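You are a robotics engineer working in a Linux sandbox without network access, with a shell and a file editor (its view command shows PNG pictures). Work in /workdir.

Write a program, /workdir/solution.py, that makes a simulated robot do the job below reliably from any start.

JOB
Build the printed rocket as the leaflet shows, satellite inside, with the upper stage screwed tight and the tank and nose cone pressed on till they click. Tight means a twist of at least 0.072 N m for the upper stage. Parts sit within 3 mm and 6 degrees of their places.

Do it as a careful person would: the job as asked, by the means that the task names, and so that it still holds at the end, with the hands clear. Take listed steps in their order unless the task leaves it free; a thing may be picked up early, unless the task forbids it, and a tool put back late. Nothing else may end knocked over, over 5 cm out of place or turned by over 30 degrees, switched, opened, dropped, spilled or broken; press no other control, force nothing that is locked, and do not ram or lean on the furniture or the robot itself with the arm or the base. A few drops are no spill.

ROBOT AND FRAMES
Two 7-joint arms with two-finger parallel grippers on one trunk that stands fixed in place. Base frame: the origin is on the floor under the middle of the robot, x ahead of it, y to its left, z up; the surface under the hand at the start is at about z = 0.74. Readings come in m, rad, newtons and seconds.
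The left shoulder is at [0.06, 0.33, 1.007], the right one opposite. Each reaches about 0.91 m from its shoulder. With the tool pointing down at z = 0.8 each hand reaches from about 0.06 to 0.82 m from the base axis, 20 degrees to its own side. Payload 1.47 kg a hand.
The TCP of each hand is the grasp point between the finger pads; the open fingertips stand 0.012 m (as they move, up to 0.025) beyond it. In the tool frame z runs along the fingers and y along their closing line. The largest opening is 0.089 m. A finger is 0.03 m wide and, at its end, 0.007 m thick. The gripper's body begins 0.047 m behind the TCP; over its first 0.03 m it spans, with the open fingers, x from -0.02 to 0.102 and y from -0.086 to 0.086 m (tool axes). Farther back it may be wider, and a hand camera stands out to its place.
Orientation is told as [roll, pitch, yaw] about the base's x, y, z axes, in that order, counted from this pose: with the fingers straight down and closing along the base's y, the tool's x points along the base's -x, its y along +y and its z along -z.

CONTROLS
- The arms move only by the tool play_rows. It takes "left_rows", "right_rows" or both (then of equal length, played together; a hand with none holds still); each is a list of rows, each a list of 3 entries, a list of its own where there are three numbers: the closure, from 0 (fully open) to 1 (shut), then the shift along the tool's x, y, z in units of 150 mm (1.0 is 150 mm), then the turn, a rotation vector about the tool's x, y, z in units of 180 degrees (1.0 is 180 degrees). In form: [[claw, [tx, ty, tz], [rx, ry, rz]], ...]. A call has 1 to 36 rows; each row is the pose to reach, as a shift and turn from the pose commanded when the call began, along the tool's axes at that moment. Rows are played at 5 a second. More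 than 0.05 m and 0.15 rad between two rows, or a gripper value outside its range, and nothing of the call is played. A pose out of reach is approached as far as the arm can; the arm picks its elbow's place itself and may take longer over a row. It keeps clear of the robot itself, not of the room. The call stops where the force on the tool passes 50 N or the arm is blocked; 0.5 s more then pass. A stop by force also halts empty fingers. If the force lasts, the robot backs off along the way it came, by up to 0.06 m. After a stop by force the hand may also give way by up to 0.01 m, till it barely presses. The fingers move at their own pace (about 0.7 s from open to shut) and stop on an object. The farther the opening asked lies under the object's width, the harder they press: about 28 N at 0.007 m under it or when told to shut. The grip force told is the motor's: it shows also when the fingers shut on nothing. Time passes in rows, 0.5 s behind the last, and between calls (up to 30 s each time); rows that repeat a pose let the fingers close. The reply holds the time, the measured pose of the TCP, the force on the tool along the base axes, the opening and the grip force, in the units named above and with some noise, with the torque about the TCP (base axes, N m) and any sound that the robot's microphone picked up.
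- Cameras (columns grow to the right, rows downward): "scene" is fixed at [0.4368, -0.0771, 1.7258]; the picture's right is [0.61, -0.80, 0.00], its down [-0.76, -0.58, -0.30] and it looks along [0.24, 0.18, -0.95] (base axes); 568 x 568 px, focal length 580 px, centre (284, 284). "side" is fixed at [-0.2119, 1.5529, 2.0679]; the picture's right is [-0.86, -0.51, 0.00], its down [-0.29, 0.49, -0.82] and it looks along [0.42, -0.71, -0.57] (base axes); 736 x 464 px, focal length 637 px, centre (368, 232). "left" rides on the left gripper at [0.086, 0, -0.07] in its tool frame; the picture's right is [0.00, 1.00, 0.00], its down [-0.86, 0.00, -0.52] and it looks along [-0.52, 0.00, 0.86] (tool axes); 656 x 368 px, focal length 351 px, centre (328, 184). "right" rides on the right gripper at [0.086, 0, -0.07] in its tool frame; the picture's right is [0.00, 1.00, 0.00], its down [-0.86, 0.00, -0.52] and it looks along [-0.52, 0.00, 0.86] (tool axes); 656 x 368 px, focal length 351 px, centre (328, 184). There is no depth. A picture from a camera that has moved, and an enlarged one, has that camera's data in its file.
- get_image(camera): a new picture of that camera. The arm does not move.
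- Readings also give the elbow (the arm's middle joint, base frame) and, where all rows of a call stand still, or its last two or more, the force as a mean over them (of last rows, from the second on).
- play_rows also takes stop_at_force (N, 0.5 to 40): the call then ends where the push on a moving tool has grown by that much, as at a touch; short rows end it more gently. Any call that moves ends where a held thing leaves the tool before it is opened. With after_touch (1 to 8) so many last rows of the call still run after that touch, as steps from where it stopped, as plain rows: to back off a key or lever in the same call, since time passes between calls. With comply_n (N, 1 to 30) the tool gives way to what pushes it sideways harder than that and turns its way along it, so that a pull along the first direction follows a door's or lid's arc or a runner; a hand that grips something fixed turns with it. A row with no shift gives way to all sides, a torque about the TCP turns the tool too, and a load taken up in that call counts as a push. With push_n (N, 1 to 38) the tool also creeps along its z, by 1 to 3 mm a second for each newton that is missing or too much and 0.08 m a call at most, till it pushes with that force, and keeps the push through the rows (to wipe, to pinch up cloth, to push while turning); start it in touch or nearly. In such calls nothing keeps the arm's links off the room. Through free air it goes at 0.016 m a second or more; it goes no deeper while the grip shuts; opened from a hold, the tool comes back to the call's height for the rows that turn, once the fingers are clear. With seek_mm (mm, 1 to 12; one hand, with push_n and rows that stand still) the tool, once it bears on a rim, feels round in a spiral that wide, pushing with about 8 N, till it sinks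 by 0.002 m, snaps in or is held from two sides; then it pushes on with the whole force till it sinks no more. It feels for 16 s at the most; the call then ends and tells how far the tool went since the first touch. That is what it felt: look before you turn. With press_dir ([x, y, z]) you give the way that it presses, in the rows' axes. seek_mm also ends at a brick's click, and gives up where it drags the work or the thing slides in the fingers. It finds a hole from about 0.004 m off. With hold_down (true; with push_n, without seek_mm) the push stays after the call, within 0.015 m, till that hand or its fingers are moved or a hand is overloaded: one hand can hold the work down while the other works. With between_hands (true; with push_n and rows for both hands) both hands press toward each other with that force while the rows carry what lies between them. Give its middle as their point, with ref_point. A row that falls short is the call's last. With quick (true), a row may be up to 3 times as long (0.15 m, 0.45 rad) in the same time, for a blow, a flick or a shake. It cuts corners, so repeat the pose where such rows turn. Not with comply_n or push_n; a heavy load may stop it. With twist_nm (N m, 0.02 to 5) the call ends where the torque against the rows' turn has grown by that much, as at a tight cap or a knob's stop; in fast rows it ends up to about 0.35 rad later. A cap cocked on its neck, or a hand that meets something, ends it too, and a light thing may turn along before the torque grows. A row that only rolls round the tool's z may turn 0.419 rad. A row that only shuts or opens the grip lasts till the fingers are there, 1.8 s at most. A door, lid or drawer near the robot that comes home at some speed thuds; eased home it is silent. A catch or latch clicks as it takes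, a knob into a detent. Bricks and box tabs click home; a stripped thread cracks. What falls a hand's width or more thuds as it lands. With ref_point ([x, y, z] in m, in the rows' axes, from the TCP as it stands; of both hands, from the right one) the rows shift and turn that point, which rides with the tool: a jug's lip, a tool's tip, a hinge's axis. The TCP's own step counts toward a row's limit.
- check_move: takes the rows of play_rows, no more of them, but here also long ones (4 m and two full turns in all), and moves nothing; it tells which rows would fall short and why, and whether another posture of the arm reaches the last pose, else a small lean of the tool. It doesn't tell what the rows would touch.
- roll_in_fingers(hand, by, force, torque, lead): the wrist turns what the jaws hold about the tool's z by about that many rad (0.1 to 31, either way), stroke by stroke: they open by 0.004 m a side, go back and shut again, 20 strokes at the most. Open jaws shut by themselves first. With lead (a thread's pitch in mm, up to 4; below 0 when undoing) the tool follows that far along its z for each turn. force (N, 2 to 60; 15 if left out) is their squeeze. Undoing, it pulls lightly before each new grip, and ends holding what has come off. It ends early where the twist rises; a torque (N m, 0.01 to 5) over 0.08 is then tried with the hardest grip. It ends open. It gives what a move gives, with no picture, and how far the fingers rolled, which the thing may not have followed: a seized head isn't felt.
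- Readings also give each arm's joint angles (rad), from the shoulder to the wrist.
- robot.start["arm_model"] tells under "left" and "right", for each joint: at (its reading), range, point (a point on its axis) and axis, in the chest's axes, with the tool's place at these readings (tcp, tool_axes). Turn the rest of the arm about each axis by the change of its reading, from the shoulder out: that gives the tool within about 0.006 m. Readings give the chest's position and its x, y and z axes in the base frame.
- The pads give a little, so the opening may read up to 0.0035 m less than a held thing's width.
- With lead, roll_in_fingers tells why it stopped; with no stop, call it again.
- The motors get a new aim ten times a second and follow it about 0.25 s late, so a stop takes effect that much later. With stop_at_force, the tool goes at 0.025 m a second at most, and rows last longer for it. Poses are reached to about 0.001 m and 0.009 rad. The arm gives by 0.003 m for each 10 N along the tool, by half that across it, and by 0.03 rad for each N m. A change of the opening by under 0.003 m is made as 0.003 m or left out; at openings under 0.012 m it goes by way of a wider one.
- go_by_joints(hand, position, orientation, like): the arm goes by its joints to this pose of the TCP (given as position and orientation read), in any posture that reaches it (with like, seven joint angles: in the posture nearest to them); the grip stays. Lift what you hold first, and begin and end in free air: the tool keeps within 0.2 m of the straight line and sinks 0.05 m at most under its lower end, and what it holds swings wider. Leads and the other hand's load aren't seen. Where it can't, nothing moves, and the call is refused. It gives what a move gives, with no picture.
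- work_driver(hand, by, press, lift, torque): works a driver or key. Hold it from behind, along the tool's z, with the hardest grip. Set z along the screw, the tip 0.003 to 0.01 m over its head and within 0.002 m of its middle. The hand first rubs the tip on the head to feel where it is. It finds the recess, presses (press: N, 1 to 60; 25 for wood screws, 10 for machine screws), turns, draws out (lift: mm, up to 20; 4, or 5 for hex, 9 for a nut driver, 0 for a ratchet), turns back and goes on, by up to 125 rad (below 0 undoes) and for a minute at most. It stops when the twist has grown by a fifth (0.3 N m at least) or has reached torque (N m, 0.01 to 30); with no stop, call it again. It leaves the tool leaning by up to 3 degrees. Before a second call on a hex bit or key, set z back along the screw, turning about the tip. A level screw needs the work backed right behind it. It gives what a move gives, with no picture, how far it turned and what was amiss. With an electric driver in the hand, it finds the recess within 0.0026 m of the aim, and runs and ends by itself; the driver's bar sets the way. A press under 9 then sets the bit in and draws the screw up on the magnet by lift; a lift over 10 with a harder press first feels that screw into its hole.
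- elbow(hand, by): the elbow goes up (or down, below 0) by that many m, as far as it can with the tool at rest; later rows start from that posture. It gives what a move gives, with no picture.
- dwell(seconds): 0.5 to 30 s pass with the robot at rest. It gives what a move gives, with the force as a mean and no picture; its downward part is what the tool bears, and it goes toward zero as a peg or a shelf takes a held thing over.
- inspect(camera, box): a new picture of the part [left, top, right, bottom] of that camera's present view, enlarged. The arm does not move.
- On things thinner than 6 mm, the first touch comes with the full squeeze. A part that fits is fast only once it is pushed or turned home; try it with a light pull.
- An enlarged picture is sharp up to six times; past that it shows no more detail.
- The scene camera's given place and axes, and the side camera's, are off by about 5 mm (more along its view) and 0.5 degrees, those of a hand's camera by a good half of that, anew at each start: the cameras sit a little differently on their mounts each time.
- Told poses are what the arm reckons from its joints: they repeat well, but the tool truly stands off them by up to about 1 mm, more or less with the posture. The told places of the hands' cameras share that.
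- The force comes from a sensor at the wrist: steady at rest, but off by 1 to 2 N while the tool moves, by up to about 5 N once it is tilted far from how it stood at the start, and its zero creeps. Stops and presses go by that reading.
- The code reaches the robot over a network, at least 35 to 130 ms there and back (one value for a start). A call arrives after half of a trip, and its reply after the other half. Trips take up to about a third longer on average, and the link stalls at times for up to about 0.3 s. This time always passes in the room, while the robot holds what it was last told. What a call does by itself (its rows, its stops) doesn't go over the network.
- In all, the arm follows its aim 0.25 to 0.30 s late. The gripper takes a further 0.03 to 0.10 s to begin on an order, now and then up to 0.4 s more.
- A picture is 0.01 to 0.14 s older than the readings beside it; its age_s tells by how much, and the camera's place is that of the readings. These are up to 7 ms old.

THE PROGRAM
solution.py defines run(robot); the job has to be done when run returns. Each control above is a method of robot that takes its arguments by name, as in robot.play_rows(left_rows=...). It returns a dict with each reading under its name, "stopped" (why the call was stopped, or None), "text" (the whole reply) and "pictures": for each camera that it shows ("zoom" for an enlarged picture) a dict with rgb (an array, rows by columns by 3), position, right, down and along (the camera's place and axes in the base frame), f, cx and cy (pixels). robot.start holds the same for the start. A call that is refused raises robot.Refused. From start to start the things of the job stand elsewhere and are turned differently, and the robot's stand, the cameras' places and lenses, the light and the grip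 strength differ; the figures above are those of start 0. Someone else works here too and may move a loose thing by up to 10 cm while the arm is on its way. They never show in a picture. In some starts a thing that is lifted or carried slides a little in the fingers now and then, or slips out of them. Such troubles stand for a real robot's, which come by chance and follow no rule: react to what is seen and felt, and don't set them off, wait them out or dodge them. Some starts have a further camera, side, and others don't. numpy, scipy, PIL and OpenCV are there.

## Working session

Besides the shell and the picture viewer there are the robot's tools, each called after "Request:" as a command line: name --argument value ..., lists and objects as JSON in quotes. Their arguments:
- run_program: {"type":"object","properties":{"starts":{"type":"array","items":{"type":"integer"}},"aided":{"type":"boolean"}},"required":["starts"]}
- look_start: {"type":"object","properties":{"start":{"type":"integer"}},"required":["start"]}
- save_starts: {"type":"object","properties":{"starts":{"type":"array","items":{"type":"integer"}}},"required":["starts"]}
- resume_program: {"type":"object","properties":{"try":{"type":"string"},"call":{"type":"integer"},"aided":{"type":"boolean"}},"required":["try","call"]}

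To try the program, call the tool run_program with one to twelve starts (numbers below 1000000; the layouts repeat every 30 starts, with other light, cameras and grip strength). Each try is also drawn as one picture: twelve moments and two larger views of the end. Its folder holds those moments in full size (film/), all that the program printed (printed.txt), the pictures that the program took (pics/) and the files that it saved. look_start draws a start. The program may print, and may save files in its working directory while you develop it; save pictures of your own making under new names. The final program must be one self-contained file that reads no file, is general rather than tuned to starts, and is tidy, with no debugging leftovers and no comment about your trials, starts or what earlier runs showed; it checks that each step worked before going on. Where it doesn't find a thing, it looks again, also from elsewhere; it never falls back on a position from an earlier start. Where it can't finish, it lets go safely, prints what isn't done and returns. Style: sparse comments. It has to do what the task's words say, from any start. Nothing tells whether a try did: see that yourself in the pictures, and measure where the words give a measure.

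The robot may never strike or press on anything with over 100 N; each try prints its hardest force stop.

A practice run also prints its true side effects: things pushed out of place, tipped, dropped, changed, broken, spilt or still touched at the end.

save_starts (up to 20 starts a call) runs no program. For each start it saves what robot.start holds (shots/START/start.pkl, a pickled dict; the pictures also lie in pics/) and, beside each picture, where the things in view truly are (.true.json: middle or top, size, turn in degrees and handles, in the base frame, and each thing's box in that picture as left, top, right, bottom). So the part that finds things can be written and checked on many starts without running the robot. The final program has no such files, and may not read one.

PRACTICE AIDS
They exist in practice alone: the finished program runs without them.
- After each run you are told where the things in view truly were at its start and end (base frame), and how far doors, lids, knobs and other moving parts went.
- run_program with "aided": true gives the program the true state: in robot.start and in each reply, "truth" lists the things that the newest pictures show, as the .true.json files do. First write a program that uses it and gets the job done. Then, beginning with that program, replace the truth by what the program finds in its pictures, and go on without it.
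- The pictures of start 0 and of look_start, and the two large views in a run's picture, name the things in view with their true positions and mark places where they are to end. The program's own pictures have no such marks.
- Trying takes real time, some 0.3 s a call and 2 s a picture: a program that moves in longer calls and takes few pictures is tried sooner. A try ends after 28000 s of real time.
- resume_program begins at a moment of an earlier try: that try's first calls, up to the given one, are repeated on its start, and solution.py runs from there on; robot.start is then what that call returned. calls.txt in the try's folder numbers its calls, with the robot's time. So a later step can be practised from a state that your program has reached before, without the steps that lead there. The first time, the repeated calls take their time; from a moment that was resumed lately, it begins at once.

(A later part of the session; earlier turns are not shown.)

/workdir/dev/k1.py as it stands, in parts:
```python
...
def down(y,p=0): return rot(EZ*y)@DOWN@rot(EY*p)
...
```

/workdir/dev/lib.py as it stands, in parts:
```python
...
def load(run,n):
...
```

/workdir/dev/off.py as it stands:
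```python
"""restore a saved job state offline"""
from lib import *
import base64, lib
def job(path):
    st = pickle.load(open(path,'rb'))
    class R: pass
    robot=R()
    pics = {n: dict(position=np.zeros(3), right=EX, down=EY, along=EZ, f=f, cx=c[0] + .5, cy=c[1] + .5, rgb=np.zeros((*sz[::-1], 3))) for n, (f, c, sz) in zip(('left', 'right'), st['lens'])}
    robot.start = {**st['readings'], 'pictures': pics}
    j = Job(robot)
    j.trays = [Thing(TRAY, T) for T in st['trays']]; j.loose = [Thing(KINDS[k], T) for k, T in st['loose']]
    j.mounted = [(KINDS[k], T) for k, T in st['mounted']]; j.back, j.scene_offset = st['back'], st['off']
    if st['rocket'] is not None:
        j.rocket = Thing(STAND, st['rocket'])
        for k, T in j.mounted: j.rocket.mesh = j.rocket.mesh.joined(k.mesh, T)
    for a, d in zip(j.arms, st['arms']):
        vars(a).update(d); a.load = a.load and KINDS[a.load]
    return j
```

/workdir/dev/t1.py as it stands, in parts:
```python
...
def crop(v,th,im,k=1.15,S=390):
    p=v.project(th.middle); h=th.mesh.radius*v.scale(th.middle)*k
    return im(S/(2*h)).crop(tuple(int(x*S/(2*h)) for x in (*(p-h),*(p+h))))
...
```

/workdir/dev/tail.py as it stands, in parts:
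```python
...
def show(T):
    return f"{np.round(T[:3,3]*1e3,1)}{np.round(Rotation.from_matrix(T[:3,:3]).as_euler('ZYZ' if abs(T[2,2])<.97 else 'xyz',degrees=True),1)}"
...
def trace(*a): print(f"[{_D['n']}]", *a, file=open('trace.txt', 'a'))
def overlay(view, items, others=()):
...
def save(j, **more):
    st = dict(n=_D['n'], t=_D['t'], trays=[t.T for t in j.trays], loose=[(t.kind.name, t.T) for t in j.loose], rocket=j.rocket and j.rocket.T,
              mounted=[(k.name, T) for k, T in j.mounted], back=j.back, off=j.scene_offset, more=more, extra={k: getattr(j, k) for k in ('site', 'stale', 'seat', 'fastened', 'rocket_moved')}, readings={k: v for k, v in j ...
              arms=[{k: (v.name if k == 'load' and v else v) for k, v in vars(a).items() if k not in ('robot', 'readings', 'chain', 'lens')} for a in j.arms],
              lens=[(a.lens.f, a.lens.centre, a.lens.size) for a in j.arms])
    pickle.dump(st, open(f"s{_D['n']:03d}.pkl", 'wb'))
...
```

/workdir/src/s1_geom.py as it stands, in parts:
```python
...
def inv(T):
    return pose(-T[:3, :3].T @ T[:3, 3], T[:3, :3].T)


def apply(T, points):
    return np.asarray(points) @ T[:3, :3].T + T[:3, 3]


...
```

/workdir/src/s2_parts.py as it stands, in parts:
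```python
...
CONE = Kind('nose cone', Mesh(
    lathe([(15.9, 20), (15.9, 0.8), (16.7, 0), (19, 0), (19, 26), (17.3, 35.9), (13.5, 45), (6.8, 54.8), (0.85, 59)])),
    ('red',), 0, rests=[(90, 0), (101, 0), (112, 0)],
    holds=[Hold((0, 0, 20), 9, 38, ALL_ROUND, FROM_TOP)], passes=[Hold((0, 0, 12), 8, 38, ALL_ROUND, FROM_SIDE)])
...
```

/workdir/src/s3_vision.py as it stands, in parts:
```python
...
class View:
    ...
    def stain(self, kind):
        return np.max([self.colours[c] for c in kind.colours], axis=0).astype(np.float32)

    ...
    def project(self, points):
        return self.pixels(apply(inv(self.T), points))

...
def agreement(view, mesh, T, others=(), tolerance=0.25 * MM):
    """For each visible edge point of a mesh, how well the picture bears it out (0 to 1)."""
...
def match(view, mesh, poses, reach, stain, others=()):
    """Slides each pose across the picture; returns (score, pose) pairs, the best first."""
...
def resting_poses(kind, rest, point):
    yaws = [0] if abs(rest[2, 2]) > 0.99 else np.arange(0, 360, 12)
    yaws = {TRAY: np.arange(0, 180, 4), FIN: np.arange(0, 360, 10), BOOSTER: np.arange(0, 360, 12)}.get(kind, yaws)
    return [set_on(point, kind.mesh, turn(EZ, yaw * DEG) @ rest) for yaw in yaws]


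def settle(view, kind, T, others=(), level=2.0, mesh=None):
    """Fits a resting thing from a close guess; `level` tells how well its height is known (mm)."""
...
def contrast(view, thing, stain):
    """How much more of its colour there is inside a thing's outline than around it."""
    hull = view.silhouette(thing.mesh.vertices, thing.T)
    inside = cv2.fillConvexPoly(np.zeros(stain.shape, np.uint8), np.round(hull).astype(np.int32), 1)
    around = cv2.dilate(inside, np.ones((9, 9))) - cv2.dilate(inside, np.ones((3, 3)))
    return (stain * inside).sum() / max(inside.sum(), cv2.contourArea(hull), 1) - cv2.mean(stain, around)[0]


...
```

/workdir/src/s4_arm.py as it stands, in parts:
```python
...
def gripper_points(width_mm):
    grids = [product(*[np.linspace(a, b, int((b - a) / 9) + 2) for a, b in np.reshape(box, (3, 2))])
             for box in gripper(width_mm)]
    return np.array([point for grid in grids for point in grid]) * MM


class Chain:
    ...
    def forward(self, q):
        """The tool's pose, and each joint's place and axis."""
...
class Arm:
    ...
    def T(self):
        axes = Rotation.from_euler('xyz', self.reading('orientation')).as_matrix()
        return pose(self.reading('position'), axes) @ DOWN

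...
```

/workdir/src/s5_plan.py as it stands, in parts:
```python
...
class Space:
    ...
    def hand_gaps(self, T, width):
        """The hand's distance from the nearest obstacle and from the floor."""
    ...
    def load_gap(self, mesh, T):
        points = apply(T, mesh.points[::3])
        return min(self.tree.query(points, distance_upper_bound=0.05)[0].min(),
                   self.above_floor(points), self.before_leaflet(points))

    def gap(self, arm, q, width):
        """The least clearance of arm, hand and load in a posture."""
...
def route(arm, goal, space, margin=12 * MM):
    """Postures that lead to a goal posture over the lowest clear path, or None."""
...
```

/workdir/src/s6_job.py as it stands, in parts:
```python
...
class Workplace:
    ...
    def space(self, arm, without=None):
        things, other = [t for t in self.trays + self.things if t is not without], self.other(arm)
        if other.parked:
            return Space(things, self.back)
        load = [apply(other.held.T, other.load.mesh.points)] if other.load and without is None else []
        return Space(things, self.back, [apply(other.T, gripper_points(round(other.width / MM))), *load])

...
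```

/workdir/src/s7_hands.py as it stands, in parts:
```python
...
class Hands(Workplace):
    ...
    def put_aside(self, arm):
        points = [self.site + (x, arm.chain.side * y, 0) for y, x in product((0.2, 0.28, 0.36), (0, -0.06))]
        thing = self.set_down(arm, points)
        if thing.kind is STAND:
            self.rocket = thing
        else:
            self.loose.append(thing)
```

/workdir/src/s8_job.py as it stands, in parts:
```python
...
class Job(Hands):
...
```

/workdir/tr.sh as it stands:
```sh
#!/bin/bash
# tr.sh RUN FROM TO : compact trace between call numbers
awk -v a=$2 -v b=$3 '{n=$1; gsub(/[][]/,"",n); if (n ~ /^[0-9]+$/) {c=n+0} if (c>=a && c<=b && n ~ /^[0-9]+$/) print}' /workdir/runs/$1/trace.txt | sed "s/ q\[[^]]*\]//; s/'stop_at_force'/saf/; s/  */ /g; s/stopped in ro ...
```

```bash
cd /workdir && for d in runs/02[467]_*; do echo "$(basename $d): $(grep -E 'load .* slid' $d/trace.txt | awk '{s=$0; sub(/.*slid *\[/,"",s); gsub(/[][]/," ",s); split(s,a," "); m=sqrt(a[1]^2+a[2]^2+a[3]^2); r=sqrt(a[4]^2+a[5]^2+a[6]^2); if (m>2.2||r>4) printf "%s%s(%.1f,%.1f,%.1f|%.0f) ", $1, substr($3,1,3), a[1],a[2],a[3], r}')"; done; ./tr.sh 027_start14 35 75 170 | grep -v refind
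```

```text
024_start2: 
024_start25: [96]fin(1.6,-0.6,-2.0|1) 
024_start53: [43]fin(-1.0,-0.4,3.1|2) [83]fin(-0.6,-0.5,2.2|2) 
026_start10: [91]fin(-1.6,-0.3,4.7|4) [138]fin(-0.6,0.5,3.1|3) [158]tan(-0.2,0.0,6.7|2) [189]boo(0.8,-0.7,-0.5|13) 
026_start11: [203]sat(-3.4,0.8,2.8|3) [219]nos(-1.8,-1.0,1.0|0) 
026_start4: [45]fin(1.9,0.1,-1.4|0) [79]fin(-1.4,-0.4,4.7|3) [114]tan(-1.8,-2.0,1.4|0) [164]boo(0.5,-0.5,-0.7|9) 
026_start5: [75]fin(2.1,-0.3,-2.1|1) [213]sat(-2.0,-0.0,2.9|2) 
026_start6: [43]fin(3.0,-0.5,-1.3|0) [74]fin(2.1,0.2,-1.6|1) 
026_start7: [91]fin(-3.1,-1.7,2.6|1) [104]fin(1.0,0.5,2.9|3) [236]nos(-2.2,0.0,1.1|1) 
026_start8: [179]upp(-0.9,-0.5,3.9|0) [208]nos(0.4,0.6,-2.2|1) [223]nos(-2.4,-0.5,0.5|3) 
026_start9: [104]fin(-0.6,-0.5,3.6|2) [147]boo(1.0,-0.9,-2.7|11) [226]nos(0.2,-1.4,-0.1|5) 
027_start13: [68]fin(-1.7,-0.5,3.4|1) [83]fin(-4.8,-0.4,1.1|4) [175]boo(0.4,0.8,-1.3|12) 
027_start14: [199]col(-2.8,0.6,0.1|1) 
027_start15: [118]tan(-0.2,-1.5,-0.2|33) 
027_start16: [209]sat(2.1,-1.1,-2.0|1) 
027_start18: [45]fin(1.8,-0.5,-1.3|0) 
027_start19: 
027_start20: [149]boo(-5.5,4.3,-0.6|124) 
027_start22: [73]fin(1.8,0.7,-1.5|1) 
027_start24: [73]fin(3.4,-0.1,-1.7|3) [171]boo(-5.5,3.8,-0.9|133) 
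027_start27: [212]nos(0.0,0.5,2.3|2) 
027_start28: [148]boo(1.3,-1.9,0.4|14) [150]boo(-1.0,0.1,3.0|2) 
027_start29: [74]fin(2.1,-0.3,-2.0|1) 
 37 79.0 l play [ 330.1 549.7 1020.3][ 0.1 -0.3 -68.9] w18.4 F[ 0. -0.1 0.2] 
 38 80.8 l go_b [561.6 219.7 828.3][ -0.2 0.3 -89.5] w18.4 F[0.3 0. 0.6] 
[39] grip fin [562.9 250. 744.1][ 0. -0.1 -90.4] G [27. 0. 44.6][180. 0. 180.] 18
 40 82.3 l play [563.1 223.4 828.3][ 0. 0.2 -90.4] w18.4 F[ 0.2 -0.2 0.2] 
 41 84.5 l play {saf: 5} [562.7 223. 788.7][ -0.1 -0.2 -90.4] w18.4 F[0.1 0. 0.3] 
 42 85.7 l play [562.7 223. 788.7][ -0.1 -0.2 -90.4] w4.0 F[0.4 0. 0.1] 
 43 87.0 l play {saf: 8} [562.3 223.5 808.7][ -0.1 -0.3 -90.4] w4.0 F[ 0.1 0. -0.3] 
 44 88.6 l play [562.6 224.5 899. ][ 0.2 -0.3 -90.4] w4.0 F[0.4 0.1 0. ] 
 45 91.0 l go_b [409.1 -49.2 898.6][ -0.1 -0.3 -88.6] w4.0 F[ 0.1 0. -0.2] 
 46 92.7 l play [406.8 -50.7 868.9][ -0.1 -0.3 -88.1] w4.0 F[0. 0.1 0.1] 
[47] load fin 0.76 slid [ 0.27 0.21 -0.04] [ 0.1 -0.2 -0.29]
[47] rocket 0.86 moved [-3.1 -0.3 0.5][-0.2 0.2 -0.4]
 48 95.1 l play {saf: 3} [409.3 -42.3 862.8][ 0. 0.2 -88.6] w4.0 F[-0.1 -0.1 0.2] 
[48] before [-0.2 -0. 50. ][ 0. -0. 0.4]
 49 102.6 l play {saf: 3} [409.1 -42.3 812.5][ -0. 0.3 -89.1] w4.0 F[0.2 0. 0.9] STOP 35 
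[49] felt True [-0. 0. -0.3][ 0. 0. -0.1] F [0.2 0. 0.9]
 50 103.5 l play [409.1 -42.3 812.5][ -0. 0.3 -89.1] w16.0 F[0.2 0. 0.5] 
 51 104.5 l play [409.1 -42.3 862.5][ -0. 0.2 -89.1] w16.0 F[ 0.6 0. -0.3] 
[52] rocket 0.86 moved [-0.1 0.5 0.3][ 0.1 -0. 0. ]
 53 109.2 l go_b [ 330.6 549.2 1020.1][ 0. 0. -68.8] w16.0 F[ 0.2 -0.2 0.1] 
 54 111.8 r go_b [399.9 -45.2 891.4][-151. 16. 1.] w88.7 F[ 0.2 -0.1 0.1] 
[55] rocket 0.76 moved [ 2.8 0.6 -1.1][ 0.2 -0.3 0.5]
 56 114.9 r go_b [ 329.4 -550. 1019.7][-0.2 0.1 68.7] w88.7 F[ 0.2 0.1 -0.2] 
 57 116.5 l play [ 329.6 549.8 1019.9][ 0. -0.1 -68.8] w18.8 F[0.3 0. 0.3] 
 58 118.7 l go_b [647.2 207.9 827.4][-89.5 15.9 0. ] w18.8 F[-0.3 0.2 0.1] 
[59] grip fin [647.1 250.7 744. ][ -0. -0. -90.7] G [30.2 0. 44.1][180. 164. 180.] 18
 60 122.1 l play {saf: 5} [646.6 221.1 787.6][-90.2 15.9 -0.4] w18.8 F[ 0.4 -0.3 0.2] 
 61 123.1 l play [647.4 220.9 788.9][-90.9 15.9 0. ] w4.0 F[ 0.9 -0.2 1.3] 
 62 124.5 l play {saf: 8} [646.4 221.2 807.9][-90.3 15.9 -0.6] w4.0 F[ 0.2 -0.2 -0.2] 
 63 130.5 l go_b [457.6 -0.6 868.7][ 2.1 15.8 -0.4] w4.0 F[0.3 0.2 0.1] 
[64] load fin 0.76 slid [ 0.01 1.13 -1.76] [ 0.37 -0.15 -0.67]
[64] rocket 0.73 moved [-2.6 -1.2 0.7][-0.1 0.1 -0.6]
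 65 132.5 l play {saf: 3} [452.7 0.3 861.7][ 1. 15.9 -0.4] w4.0 F[0.2 0.3 0.2] 
[65] before [-0.2 -0.6 50.1][-0.3 -0.1 0.2]
 66 137.1 l play {saf: 3} [453. 0.6 833.7][ 0.6 16.1 0. ] w4.0 F[0.3 0. 0.5] STOP 20 
[66] felt True [-0. -0.2 22.2][-0.1 0. 0.2] F [0.3 0. 0.5]
[66] before [-0. -0.2 22.2][-0.1 0. 0.2]
 67 138.8 l play {saf: 8} [453.1 0.6 833.6][ 0.9 16.3 -0.4] w4.0 F[ 0.3 -0.1 0.8] STOP 6 
[67] felt True [-0.1 -0.2 22.3][-0.3 0.3 0.1] F [ 0.3 -0.1 0.8]
 68 141.2 l play {saf: 9} [454. 0.9 867.2][ 0.9 16.2 -0.4] w4.0 F[ 0.4 0.1 -0.2] 
[69] load fin 0.80 slid [0.11 0.04 0.12] [-0.25 -0.02 0.03]
[69] rocket 0.73 moved [ 0.1 -0.2 -0.3][-0. -0. 0.]
 70 143.4 l play {saf: 3} [453.1 0.9 861.1][ 0.5 16.3 -0. ] w4.0 F[0.4 0.1 0.2] 
[70] before [-0. 0.2 50. ][ 0.1 0.1 -0. ]
 71 148.0 l play {saf: 3} [452.8 0.6 833.7][-0.9 15.8 1.4] w4.0 F[ 0.7 -0.3 0.7] STOP 20 
[71] felt True [ 0. 0.3 22.3][ 0.4 -0.3 -0.1] F [ 0.7 -0.3 0.7]
[71] before [ 0. 0.3 22.3][ 0.4 -0.3 -0.1]
 72 149.7 l play {saf: 8} [452.9 0.6 833.6][-0.5 16. 1. ] w4.0 F[ 0.7 -0.3 0.9] STOP 6 
[72] felt True [ 0. 0.2 22.3][ 0.3 -0.1 -0.1] F [ 0.7 -0.3 0.9]
 73 152.1 l play {saf: 9} [452.6 0.6 866.8][-0.5 16. 1. ] w4.0 F[ 0.4 0.4 -0.2] 
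[74] load fin 0.82 slid [0.4 0.03 0.14] [-0.03 0.07 0.1 ]
[74] rocket 0.76 moved [ 0.2 -0.1 -0.1][ 0. -0. 0.1]
 75 154.2 l play {saf: 3} [453. 1.1 861.9][ 1.4 16. -0.6] w4.0 F[0.3 0.2 0.3] 
[75] before [-0.2 0.2 50.7][-0.1 -0.1 0.1]
```

```bash
cd /workdir && ls runs/027_start19/film runs/027_start19/pics | head -30; for d in runs/02[467]_*; do echo -n "$(basename $d): "; grep -E '^ +[0-9]+ [0-9.]+ [lr] go_b' $d/trace.txt | sed 's/.*go_b *\[\([^]]*\)\].* F\[\([^]]*\)\].*/\1 \2/' | awk '{f=sqrt($4^2+$5^2+$6^2); if (f>2.5 && f<9.99 || f>11.5) printf "(%d,%d,%d F%.0f) ", $1,$2,$3,f}' | cut -c1-150; echo; done
```

```text
runs/027_start19/film:
00_0s.png
01_36s.png
02_75s.png
03_107s.png
04_152s.png
05_220s.png
06_347s.png
07_440s.png
08_542s.png
09_607s.png
10_679s.png
11_789s.png

runs/027_start19/pics:
000_left.json
000_left.png
000_right.json
000_right.png
000_scene.json
000_scene.png
000_side.json
000_side.png
005_scene.json
005_scene.png
006_zoom.json
006_zoom.png
007_zoom.json
007_zoom.png
008_zoom.json
024_start2: (550,0,880 F3) (538,83,915 F4) (549,30,1004 F4) 

024_start25: 
024_start53: 
026_start10: 
026_start11: 
026_start4: (537,84,939 F4) 

026_start5: (564,81,915 F4) (577,31,1004 F4) 

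026_start6: 
026_start7: 
026_start8: 
026_start9: 
027_start13: (549,0,880 F3) (528,82,939 F3) 

027_start14: 
027_start15: 
027_start16: 
027_start18: 
027_start19: (331,-546,1019 F10) (331,-546,1018 F12) (331,-545,1017 F15) (604,-67,912 F9) (331,-546,1020 F10) (330,-546,1020 F9) (331,-545,1017 F13) (331,-545,1018

027_start20: 
027_start22: 
027_start24: 
027_start27: 
027_start28: 
027_start29: 
```

View /workdir/runs/027_start19/film.png

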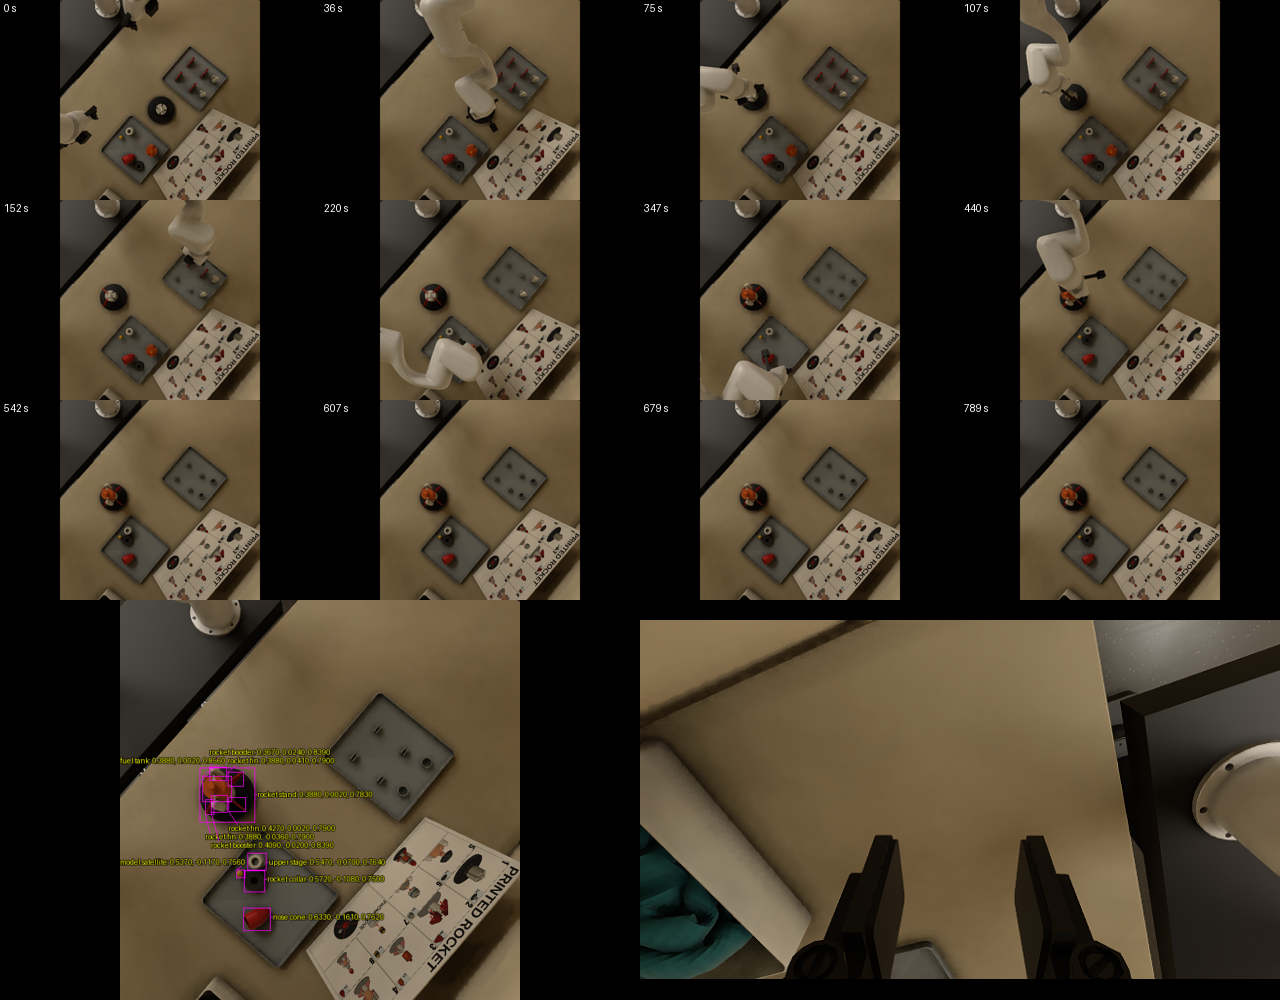

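```bash
cd /workdir
cd dev && cat > t_env.py <<'E'
from off import *
import re
lo={}
for d in sorted(sum([glob.glob(f'../runs/{p}') for p in sys.argv[1:]],[])):
    j=job(sorted(glob.glob(d+'/s*.pkl'))[0]); ext={}
    for l in open(d+'/trace.txt'):
        m=re.match(r' +(\d+) [\d.]+ ([lr]) .* q\[([^]]*)\]',l)
        if not m: continue
        a=j.arms[m[2]=='r']; q=np.array(m[3].split(),float); T,P,_=a.chain.forward(q)
        if abs(T[1,3])>.53: continue
        h=apply(T,gripper_points(60))
        for k,v in (('elbow',abs(P[3,1])),('wrist',abs(P[5,1])),('hand',abs(h[:,1]).max())):
            if v>ext.get((m[2],k),(0,))[0]: ext[m[2],k]=(round(v,2),m[1])
    print(d[8:], ' '.join(f'{a}{k[0]}{v[0]}' for (a,k),v in sorted(ext.items())), 'tray',np.round(min(t.T[1,3] for t in j.trays),3))
E
python3 t_env.py '027_*' '026_*'; cd ..; python3 ls_true.py | head -40 | cut -c1-200; ls shots/19 shots/19/pics; ls shots/*/pics/*side.png | wc -l
```

```text
026_start10 le0.35 lh0.42 lw0.31 re0.31 rh0.31 rw0.24 tray -0.163
026_start11 le0.37 lh0.38 lw0.3 re0.35 rh0.35 rw0.28 tray -0.218
026_start4 le0.35 lh0.33 lw0.25 re0.34 rh0.46 rw0.34 tray -0.266
026_start5 le0.35 lh0.38 lw0.29 re0.32 rh0.38 rw0.28 tray -0.228
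026_start6 le0.37 lh0.43 lw0.34 re0.29 rh0.35 rw0.25 tray -0.169
026_start7 le0.35 lh0.42 lw0.31 re0.3 rh0.35 rw0.25 tray -0.16
026_start8 le0.31 lh0.33 lw0.25 re0.33 rh0.42 rw0.32 tray -0.267
026_start9 le0.35 lh0.38 lw0.29 re0.32 rh0.42 rw0.3 tray -0.218
027_start13 le0.35 lh0.33 lw0.25 re0.33 rh0.41 rw0.34 tray -0.266
027_start14 le0.36 lh0.43 lw0.32 re0.32 rh0.34 rw0.24 tray -0.164
027_start15 le0.35 lh0.33 lw0.25 re0.33 rh0.41 rw0.32 tray -0.262
027_start16 le0.34 lh0.44 lw0.32 re0.29 rh0.32 rw0.23 tray -0.166
027_start18 le0.35 lh0.43 lw0.32 re0.3 rh0.36 rw0.26 tray -0.164
027_start19 le0.38 lh0.48 lw0.36 re0.36 rh0.36 rw0.27 tray -0.113
027_start20 le0.35 lh0.43 lw0.32 re0.29 rh0.26 rw0.19 tray -0.17
027_start22 le0.35 lh0.33 lw0.25 re0.34 rh0.44 rw0.35 tray -0.267
027_start24 le0.37 lh0.38 lw0.3 re0.29 rh0.28 rw0.19 tray -0.217
027_start27 le0.33 lh0.43 lw0.31 re0.3 rh0.34 rw0.24 tray -0.165
027_start28 le0.35 lh0.38 lw0.29 re0.32 rh0.36 rw0.28 tray -0.219
027_start29 le0.36 lh0.43 lw0.32 re0.33 rh0.37 rw0.26 tray -0.166
start 0 ['scene', 'right', 'left', 'side'] [0.4121, 0.2096, 1.0939] [0.3838, -0.0783, 1.0538] [0.0001, 0.0001, 1.0069]
     rocket stand ([0.598, 0.063], 34.0, 0);     fin tray ([0.675, 0.275], -90.0, 0);     rocket section tray ([0.679, -0.166], -86.0, 0);     fuel tank ([0.738, -0.114], -81.0, 0);     nose cone ([0.
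     others [] 4 2 {(-90.0, 0)} {(0.0, 0)}
start 1 ['scene', 'right', 'left', 'side'] [0.4491, 0.1127, 1.0336] [0.3933, -0.2436, 1.1046] [-0.0001, -0.0001, 1.0071]
     rocket stand ([0.655, -0.097], -131.0, 0);     fin tray ([0.625, 0.125], -90.0, 0);     rocket section tray ([0.625, -0.315], -90.0, 0);     fuel tank ([0.672, -0.291], 19.0, 90);     nose cone (
     others [] 4 2 {(-90.0, 0)} {(0.0, 0)}
start 2 ['scene', 'right', 'left', 'side'] [0.4877, 0.2564, 1.0208] [0.4556, -0.0815, 1.0221] [-0.0001, 0.0001, 1.007]
     rocket stand ([0.675, 0.047], 86.0, 0);     fin tray ([0.626, 0.266], -90.0, 0);     rocket section tray ([0.611, -0.168], -88.0, 0);     fuel tank ([0.672, -0.118], -83.0, 0);     nose cone ([0.
     others [] 4 2 {(-90.0, 0)} {(0.0, 0)}
start 3 ['scene', 'right', 'left', 'side'] [0.3183, 0.6359, 1.0163] [0.4999, -0.101, 1.0261] [-0.0001, -0.0002, 1.007]
     rocket stand ([0.714, 0.037], 179.0, 0);     fin tray;     rocket section tray ([0.673, -0.164], -90.0, 0);     fuel tank ([0.735, -0.116], -85.0, 0);     nose cone ([0.653, -0.216], -90.0, 0);  
     others [] 4 2 {(-90.0, 0)} {(0.0, 0)}
start 4 ['scene', 'right', 'left', 'side'] [0.4298, 0.1716, 1.027] [0.4336, -0.1616, 0.9979] [-0.0001, 0.0, 1.0071]
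     rocket stand ([0.631, -0.054], -171.0, 0);     fin tray ([0.625, 0.175], -90.0, 0);     rocket section tray ([0.625, -0.265], -90.0, 0);     fuel tank ([0.69, -0.232], -94.0, 90);     nose cone (
     others [] 4 2 {(-90.0, 0)} {(0.0, 0)}
start 5 ['scene', 'right', 'left', 'side'] [0.4615, 0.2317, 1.0402] [0.4574, -0.6594, 1.0029] [0.0001, 0.0, 1.0071]
     rocket stand ([0.63, -0.003], -7.0, 0);     fin tray ([0.675, 0.225], -90.0, 0);     rocket section tray;     fuel tank ([0.716, -0.162], -80.0, 0);     nose cone ([0.636, -0.24], 160.0, 112);   
     others [('teal t-shirt', [0.807, -0.552, 0.788]), ('wash basket', [0.815, -0.575, 0.782])] 4 2 {(-90.0, 0)} {(0.0, 0)}
start 6 ['scene', 'right', 'left', 'side'] [0.3134, 0.6401, 1.1074] [0.3855, -0.0695, 1.1] [-0.0001, -0.0, 1.0072]
     rocket stand ([0.6, 0.053], 38.0, 0);     fin tray;     rocket section tray;     fuel tank ([0.724, -0.119], -84.0, 0);     nose cone ([0.636, -0.226], 69.0, 112);     upper stage ([0.653, -0.129
     others [] 4 2 {(-90.0, 0)} {(0.0, 0)}
start 7 ['scene', 'right', 'left', 'side'] [0.3143, 0.6392, 1.0357] [0.3829, -0.0821, 1.0956] [0.0001, -0.0, 1.0068]
     rocket stand ([0.71, 0.067], -179.0, 0);     fin tray;     rocket section tray;     fuel tank ([0.73, -0.113], -82.0, 0);     nose cone ([0.623, -0.231], -107.0, 111);     upper stage ([0.651, -0
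     others [] 4 2 {(-89.0, 0)} {(1.0, 0)}
start 8 ['scene', 'right', 'left', 'side'] [0.4432, 0.6759, 0.9983] [0.4244, -0.185, 1.0793] [0.0002, -0.0001, 1.0069]
     rocket stand ([0.568, -0.051], -124.0, 0);     fin tray;     rocket section tray ([0.625, -0.265], -90.0, 0);     fuel tank ([0.687, -0.217], -85.0, 0);     nose cone ([0.611, -0.288], 136.0, 112
     others [] 4 2 {(-87.0, 0)} {(3.0, 0)}
start 9 ['scene', 'right', 'left', 'side'] [0.3543, 0.1675, 1.1009] [0.4437, -0.1297, 1.0514] [-0.0002, -0.0, 1.0071]
     rocket stand ([0.67, 0.008], -94.0, 0);     fin tray;     rocket section tray ([0.679, -0.219], -87.0, 0);     fuel tank ([0.739, -0.168], -82.0, 0);     nose cone ([0.692, -0.27], -27.0, 112);  
     others [] 4 2 {(-90.0, 0)} {(0.0, 0)}
start 10 ['scene', 'right', 'left', 'side'] [0.3858, 0.2563, 1.0972] [0.4452, -0.1261, 1.0492] [-0.0, -0.0, 1.0069]
     rocket stand ([0.593, 0.05], -91.0, 0);     fin tray ([0.64, 0.27], -90.0, 0);     rocket section tray ([0.604, -0.163], -89.0, 0);     fuel tank ([0.665, -0.114], -84.0, 0);     nose cone ([0.56
     others [] 4 2 {(-90.0, 0)} {(0.0, 0)}
start 11 ['scene', 'right', 'left', 'side'] [0.4212, 0.1912, 1.0165] [0.4365, -0.1539, 1.056] [0.0001, -0.0001, 1.007]
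     rocket stand ([0.573, 0.005], 135.0, 0);     fin tray ([0.625, 0.225], -90.0, 0);     rocket section tray ([0.625, -0.215], -90.0, 0);     fuel tank ([0.667, -0.158], 12.0, 90);     nose cone ([0
     others [] 4 2 {(-90.0, 0)} {(0.0, 0)}
start 12 ['scene', 'right', 'left', 'side'] [0.3537, 0.1691, 1.0925] [0.4385, -0.1497, 1.0272] [-0.0001, 0.0, 1.0071]
     rocket stand ([0.554, -0.044], 137.0, 0);     fin tray ([0.628, 0.18], -91.0, 0);     rocket section tray ([0.625, -0.265], -90.0, 0);     fuel tank ([0.673, -0.229], -177.0, 90);     nose cone (
     others [] 4 2 {(-91.0, 0)} {(-1.0, 0)}
start 13 ['scene', 'right', 'left', 'side'] [0.4168, 0.2008, 1.0403] [0.4356, -0.157, 1.0478] [-0.0001, -0.0001, 1.0071]
shots/19:
pics
start.pkl

shots/19/pics:
000_left.json
000_left.png
000_left.true.json
000_right.json
000_right.png
000_right.true.json
000_scene.json
000_scene.png
000_scene.true.json
000_side.json
000_side.png
000_side.true.json
30
```

```bash
cd /workdir/dev && cat > t_way.py <<'E'
from off import *
j=job('../runs/027_start20/s173.pkl'); a=j.arms[0]
print(show(a.T), a.joints, a.load.name, show(a.grasp))
class Stop(Exception): pass
def travel(self, arm, goal):
    sp=self.space(arm); print('goal',goal,show(arm.chain.forward(goal)[0]), 'gaps',sp.gap(arm,arm.joints,arm.width),sp.gap(arm,goal,arm.width))
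    T=arm.chain.forward(goal)[0]; print(sp.hand_gaps(T,arm.width), sp.load_gap(arm.load.mesh,T@inv(arm.grasp)), show(T@inv(arm.grasp)))
    print(route(arm,goal,sp)); raise Stop
Job.travel=travel
try: j.put_aside(a)
except Stop: pass
E
python3 t_way.py
```

```text
[374.3 -28.2 962.1] [142.66 179.36 153.44] [ 2.107  1.121 -1.834  1.916  1.052  1.655  3.063] booster [-5.28  6.81 74.65] [ -52.33  179.49 -176.56]
goal [ 0.365 -0.075  0.     2.551 -0.014  0.665  1.497] [414.27 196.24 834.69] [  67.35  179.49 -176.88] gaps 0.013244150497185272 0.020043294818812618
(np.float64(0.30172896946428013), np.float64(0.06955118264560756)) 0.020043294818812618 [417.53 204.21 760.04] [ -0.   0. 120.]
None
```

```bash
cd /workdir/dev && cat > t_cone.py <<'E'
from off import *
ims=[]
for run,n,pt in (('027_start13',239,(.551,-.331,.744)),('027_start13',235,(.551,-.331,.744))):
    v=load(run,n); st=v.stain(CONE); pt=np.array(pt)
    for rest in CONE.rests:
        for sc,T in match(v,CONE.mesh,resting_poses(CONE,rest,pt),.8*CONE.mesh.radius,st)[:2]:
            t=settle(v,CONE,T); ag=agreement(v,CONE.mesh,t.T)
            print(n,f'{sc:.2f} q{t.quality:.2f} n{len(ag)} sum{(ag-.3).sum():.0f} c{contrast(v,t,st):.2f}',t.middle*1e3,show(t.T))
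            if sc>.45 and len(ims)<12:
                c=v.project(t.middle).astype(int); im=overlay(v,[(t.mesh,t.T)],up=2); ims.append(im.crop((c[0]*2-160,c[1]*2-160,c[0]*2+160,c[1]*2+160)))
W=Image.new('RGB',(320*4,320*3))
for i,im in enumerate(ims): W.paste(im,(i%4*320,i//4*320))
W.save('../v/a.png')
E
rm -f ../v/a.png; python3 t_cone.py; grep -A3 'nose cone' ../shots/13/pics/000_scene.true.json | head -3; python3 -c "
import json
d=json.load(open('../shots/13/pics/000_scene.true.json'))
print([t for t in (d if isinstance(d,list) else d.get('things',d)) if 'cone' in str(t)])"
```

```text
239 0.61 q0.29 n183 sum-1 c0.46 [ 562.412 -328.706  773.531] [ 562.36 -328.71  744.03] [-0.01  0.09 -5.49]
239 1.33 q0.65 n222 sum77 c0.95 [ 548.817 -328.951  762.497] [ 575.22 -316.15  759.46] [-154.14   84.1    -1.52]
239 1.10 q0.68 n222 sum84 c0.95 [ 549.068 -328.832  762.462] [ 575.43 -315.74  760.44] [-153.59   86.07   -1.03]
239 1.33 q0.60 n409 sum124 c0.94 [ 548.43  -329.457  762.102] [ 572.97 -313.67  766.42] [-147.24   98.41    1.13]
239 1.00 q0.61 n409 sum127 c0.94 [ 548.444 -329.459  762.083] [ 573.   -313.7   766.44] [-147.3    98.49    0.68]
239 1.07 q0.40 n423 sum44 c0.93 [ 547.851 -329.921  761.836] [ 570.87 -313.16  769.55] [-143.95  105.15   -0.39]
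239 0.89 q0.38 n428 sum36 c0.92 [ 547.699 -329.9    761.996] [ 570.34 -312.91  770.31] [-143.12  106.37   -0.49]
235 0.90 q0.32 n195 sum4 c0.73 [ 565.717 -324.639  771.555] [ 565.61 -324.43  742.06] [ 0.4   0.22 -0.76]
235 1.08 q0.43 n530 sum71 c0.91 [ 548.702 -334.286  759.895] [ 572.98 -317.76  762.65] [-145.77   95.35   -0.71]
235 1.03 q0.44 n533 sum72 c0.92 [ 549.203 -333.431  761.08 ] [ 574.55 -318.61  763.9 ] [-149.68   95.49   -3.54]
235 1.32 q0.71 n542 sum222 c0.93 [ 550.441 -333.438  761.881] [ 574.9  -317.56  766.33] [-147.02   98.67    3.24]
235 1.18 q0.69 n542 sum210 c0.93 [ 550.415 -333.418  761.838] [ 574.91 -317.64  766.45] [-147.2    99.      3.23]
235 1.03 q0.44 n554 sum77 c0.91 [ 552.336 -332.461  763.885] [ 576.68 -317.14  770.46] [-147.82  102.88    2.53]
235 1.02 q0.45 n552 sum81 c0.94 [ 551.456 -332.284  762.701] [ 576.31 -317.86  769.37] [-149.86  103.07   -1.72]
{"time_s": 0.0, "things": [{"name": "rocket stand", "centre": [0.552, -0.056, 0.783], "size": [0.13, 0.13, 0.086], "yaw": -10.0, "tilt": 0, "foot_top_z": [0.74, 0.826], "box": [272, 252, 357, 335]}, {"name": "rocket fin", "centre": [0.563, 0.217, 0.766], "size": [0.047, 0.008, 0.045], "yaw": -90.0, "tilt": 0, "foot_top_z": [0.744, 0.789], "box": [133, 366, 169, 386]}, {"name": "rocket fin", "centre": [0.647, 0.217, 0.766], "size": [0.047, 0.008, 0.045], "yaw": -90.0, "tilt": 0, "foot_top_z": [0.744, 0.789], "box": [107, 318, 143, 338]}, {"name": "rocket fin", "centre": [0.563, 0.127, 0.766], "size": [0.047, 0.008, 0.045], "yaw": -90.0, "tilt": 0, "foot_top_z": [0.744, 0.789], "box": [189, 336, 221, 356]}, {"name": "rocket fin", "centre": [0.647, 0.127, 0.766], "size": [0.047, 0.008, 0.045], "yaw": -90.0, "tilt": 0, "foot_top_z": [0.744, 0.789], "box": [162, 289, 195, 309]}, {"name": "rocket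 booster", "centre": [0.7, 0.22, 0.785], "size": [0.03, 0.02, 0.082], "yaw": 0.0, "tilt": 0, "foot_top_z": [0.744, 0.826], "box": [91, 281, 116, 304]}, {"name": "rocket booster", "centre": [0.7, 0.13, 0.785], "size": [0.03, 0.02, 0.082], "yaw": 0.0, "tilt": 0, "foot_top_z": [0.744, 0.826], "box": [147, 251, 168, 275]}, {"name": "rocket collar", "centre": [0.691, -0.313, 0.75], "size": [0.048, 0.048, 0.012], "yaw": -90.0, "tilt": 0, "foot_top_z": [0.744, 0.756], "box": [390, 133, 419, 160]}, {"name": "model satellite", "centre": [0.541, -0.265, 0.756], "size": [0.016, 0.016, 0.024], "yaw": -90.0, "tilt": 0, "foot_top_z": [0.744, 0.768], "box": [425, 226, 438, 239]}, {"name": "fuel tank", "centre": [0.675, -0.232, 0.768], "size": [0.048, 0.048, 0.084], "yaw": 78.0, "tilt": 90, "foot_top_z": [0.743, 0.792], "box": [344, 149, 401, 189]}, {"name": "upper stage", "centre": [0.605, -0.213, 0.764], "size": [0.038, 0.038, 0.04], "yaw": -90.0, "tilt": 0, "foot_top_z": [0.744, 0.784], "box": [369, 199, 396, 229]}, {"name": "nose cone", "centre": [0.551, -0.331, 0.762], "size": [0.038, 0.038, 0.059], "yaw": -173.0, "tilt": 100, "foot_top_z": [0.737, 0.787], "box": [442, 186, 459, 204]}, {"name": "fin tray", "centre": [0.625, 0.175, 0.748], "size": [0.22, 0.24, 0.016], "yaw": -90.0, "tilt": 0, "foot_top_z": [0.74, 0.756], "box": [62, 230, 259, 413]}, {"name": "rocket section tray", "centre": [0.625, -0.265, 0.747], "size": [0.22, 0.24, 0.014], "yaw": -90.0, "tilt": 0, "foot_top_z": [0.74, 0.754], "box": [308, 104, 474, 285]}]}
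[{'name': 'nose cone', 'centre': [0.551, -0.331, 0.762], 'size': [0.038, 0.038, 0.059], 'yaw': -173.0, 'tilt': 100, 'foot_top_z': [0.737, 0.787], 'box': [442, 186, 459, 204]}]
```

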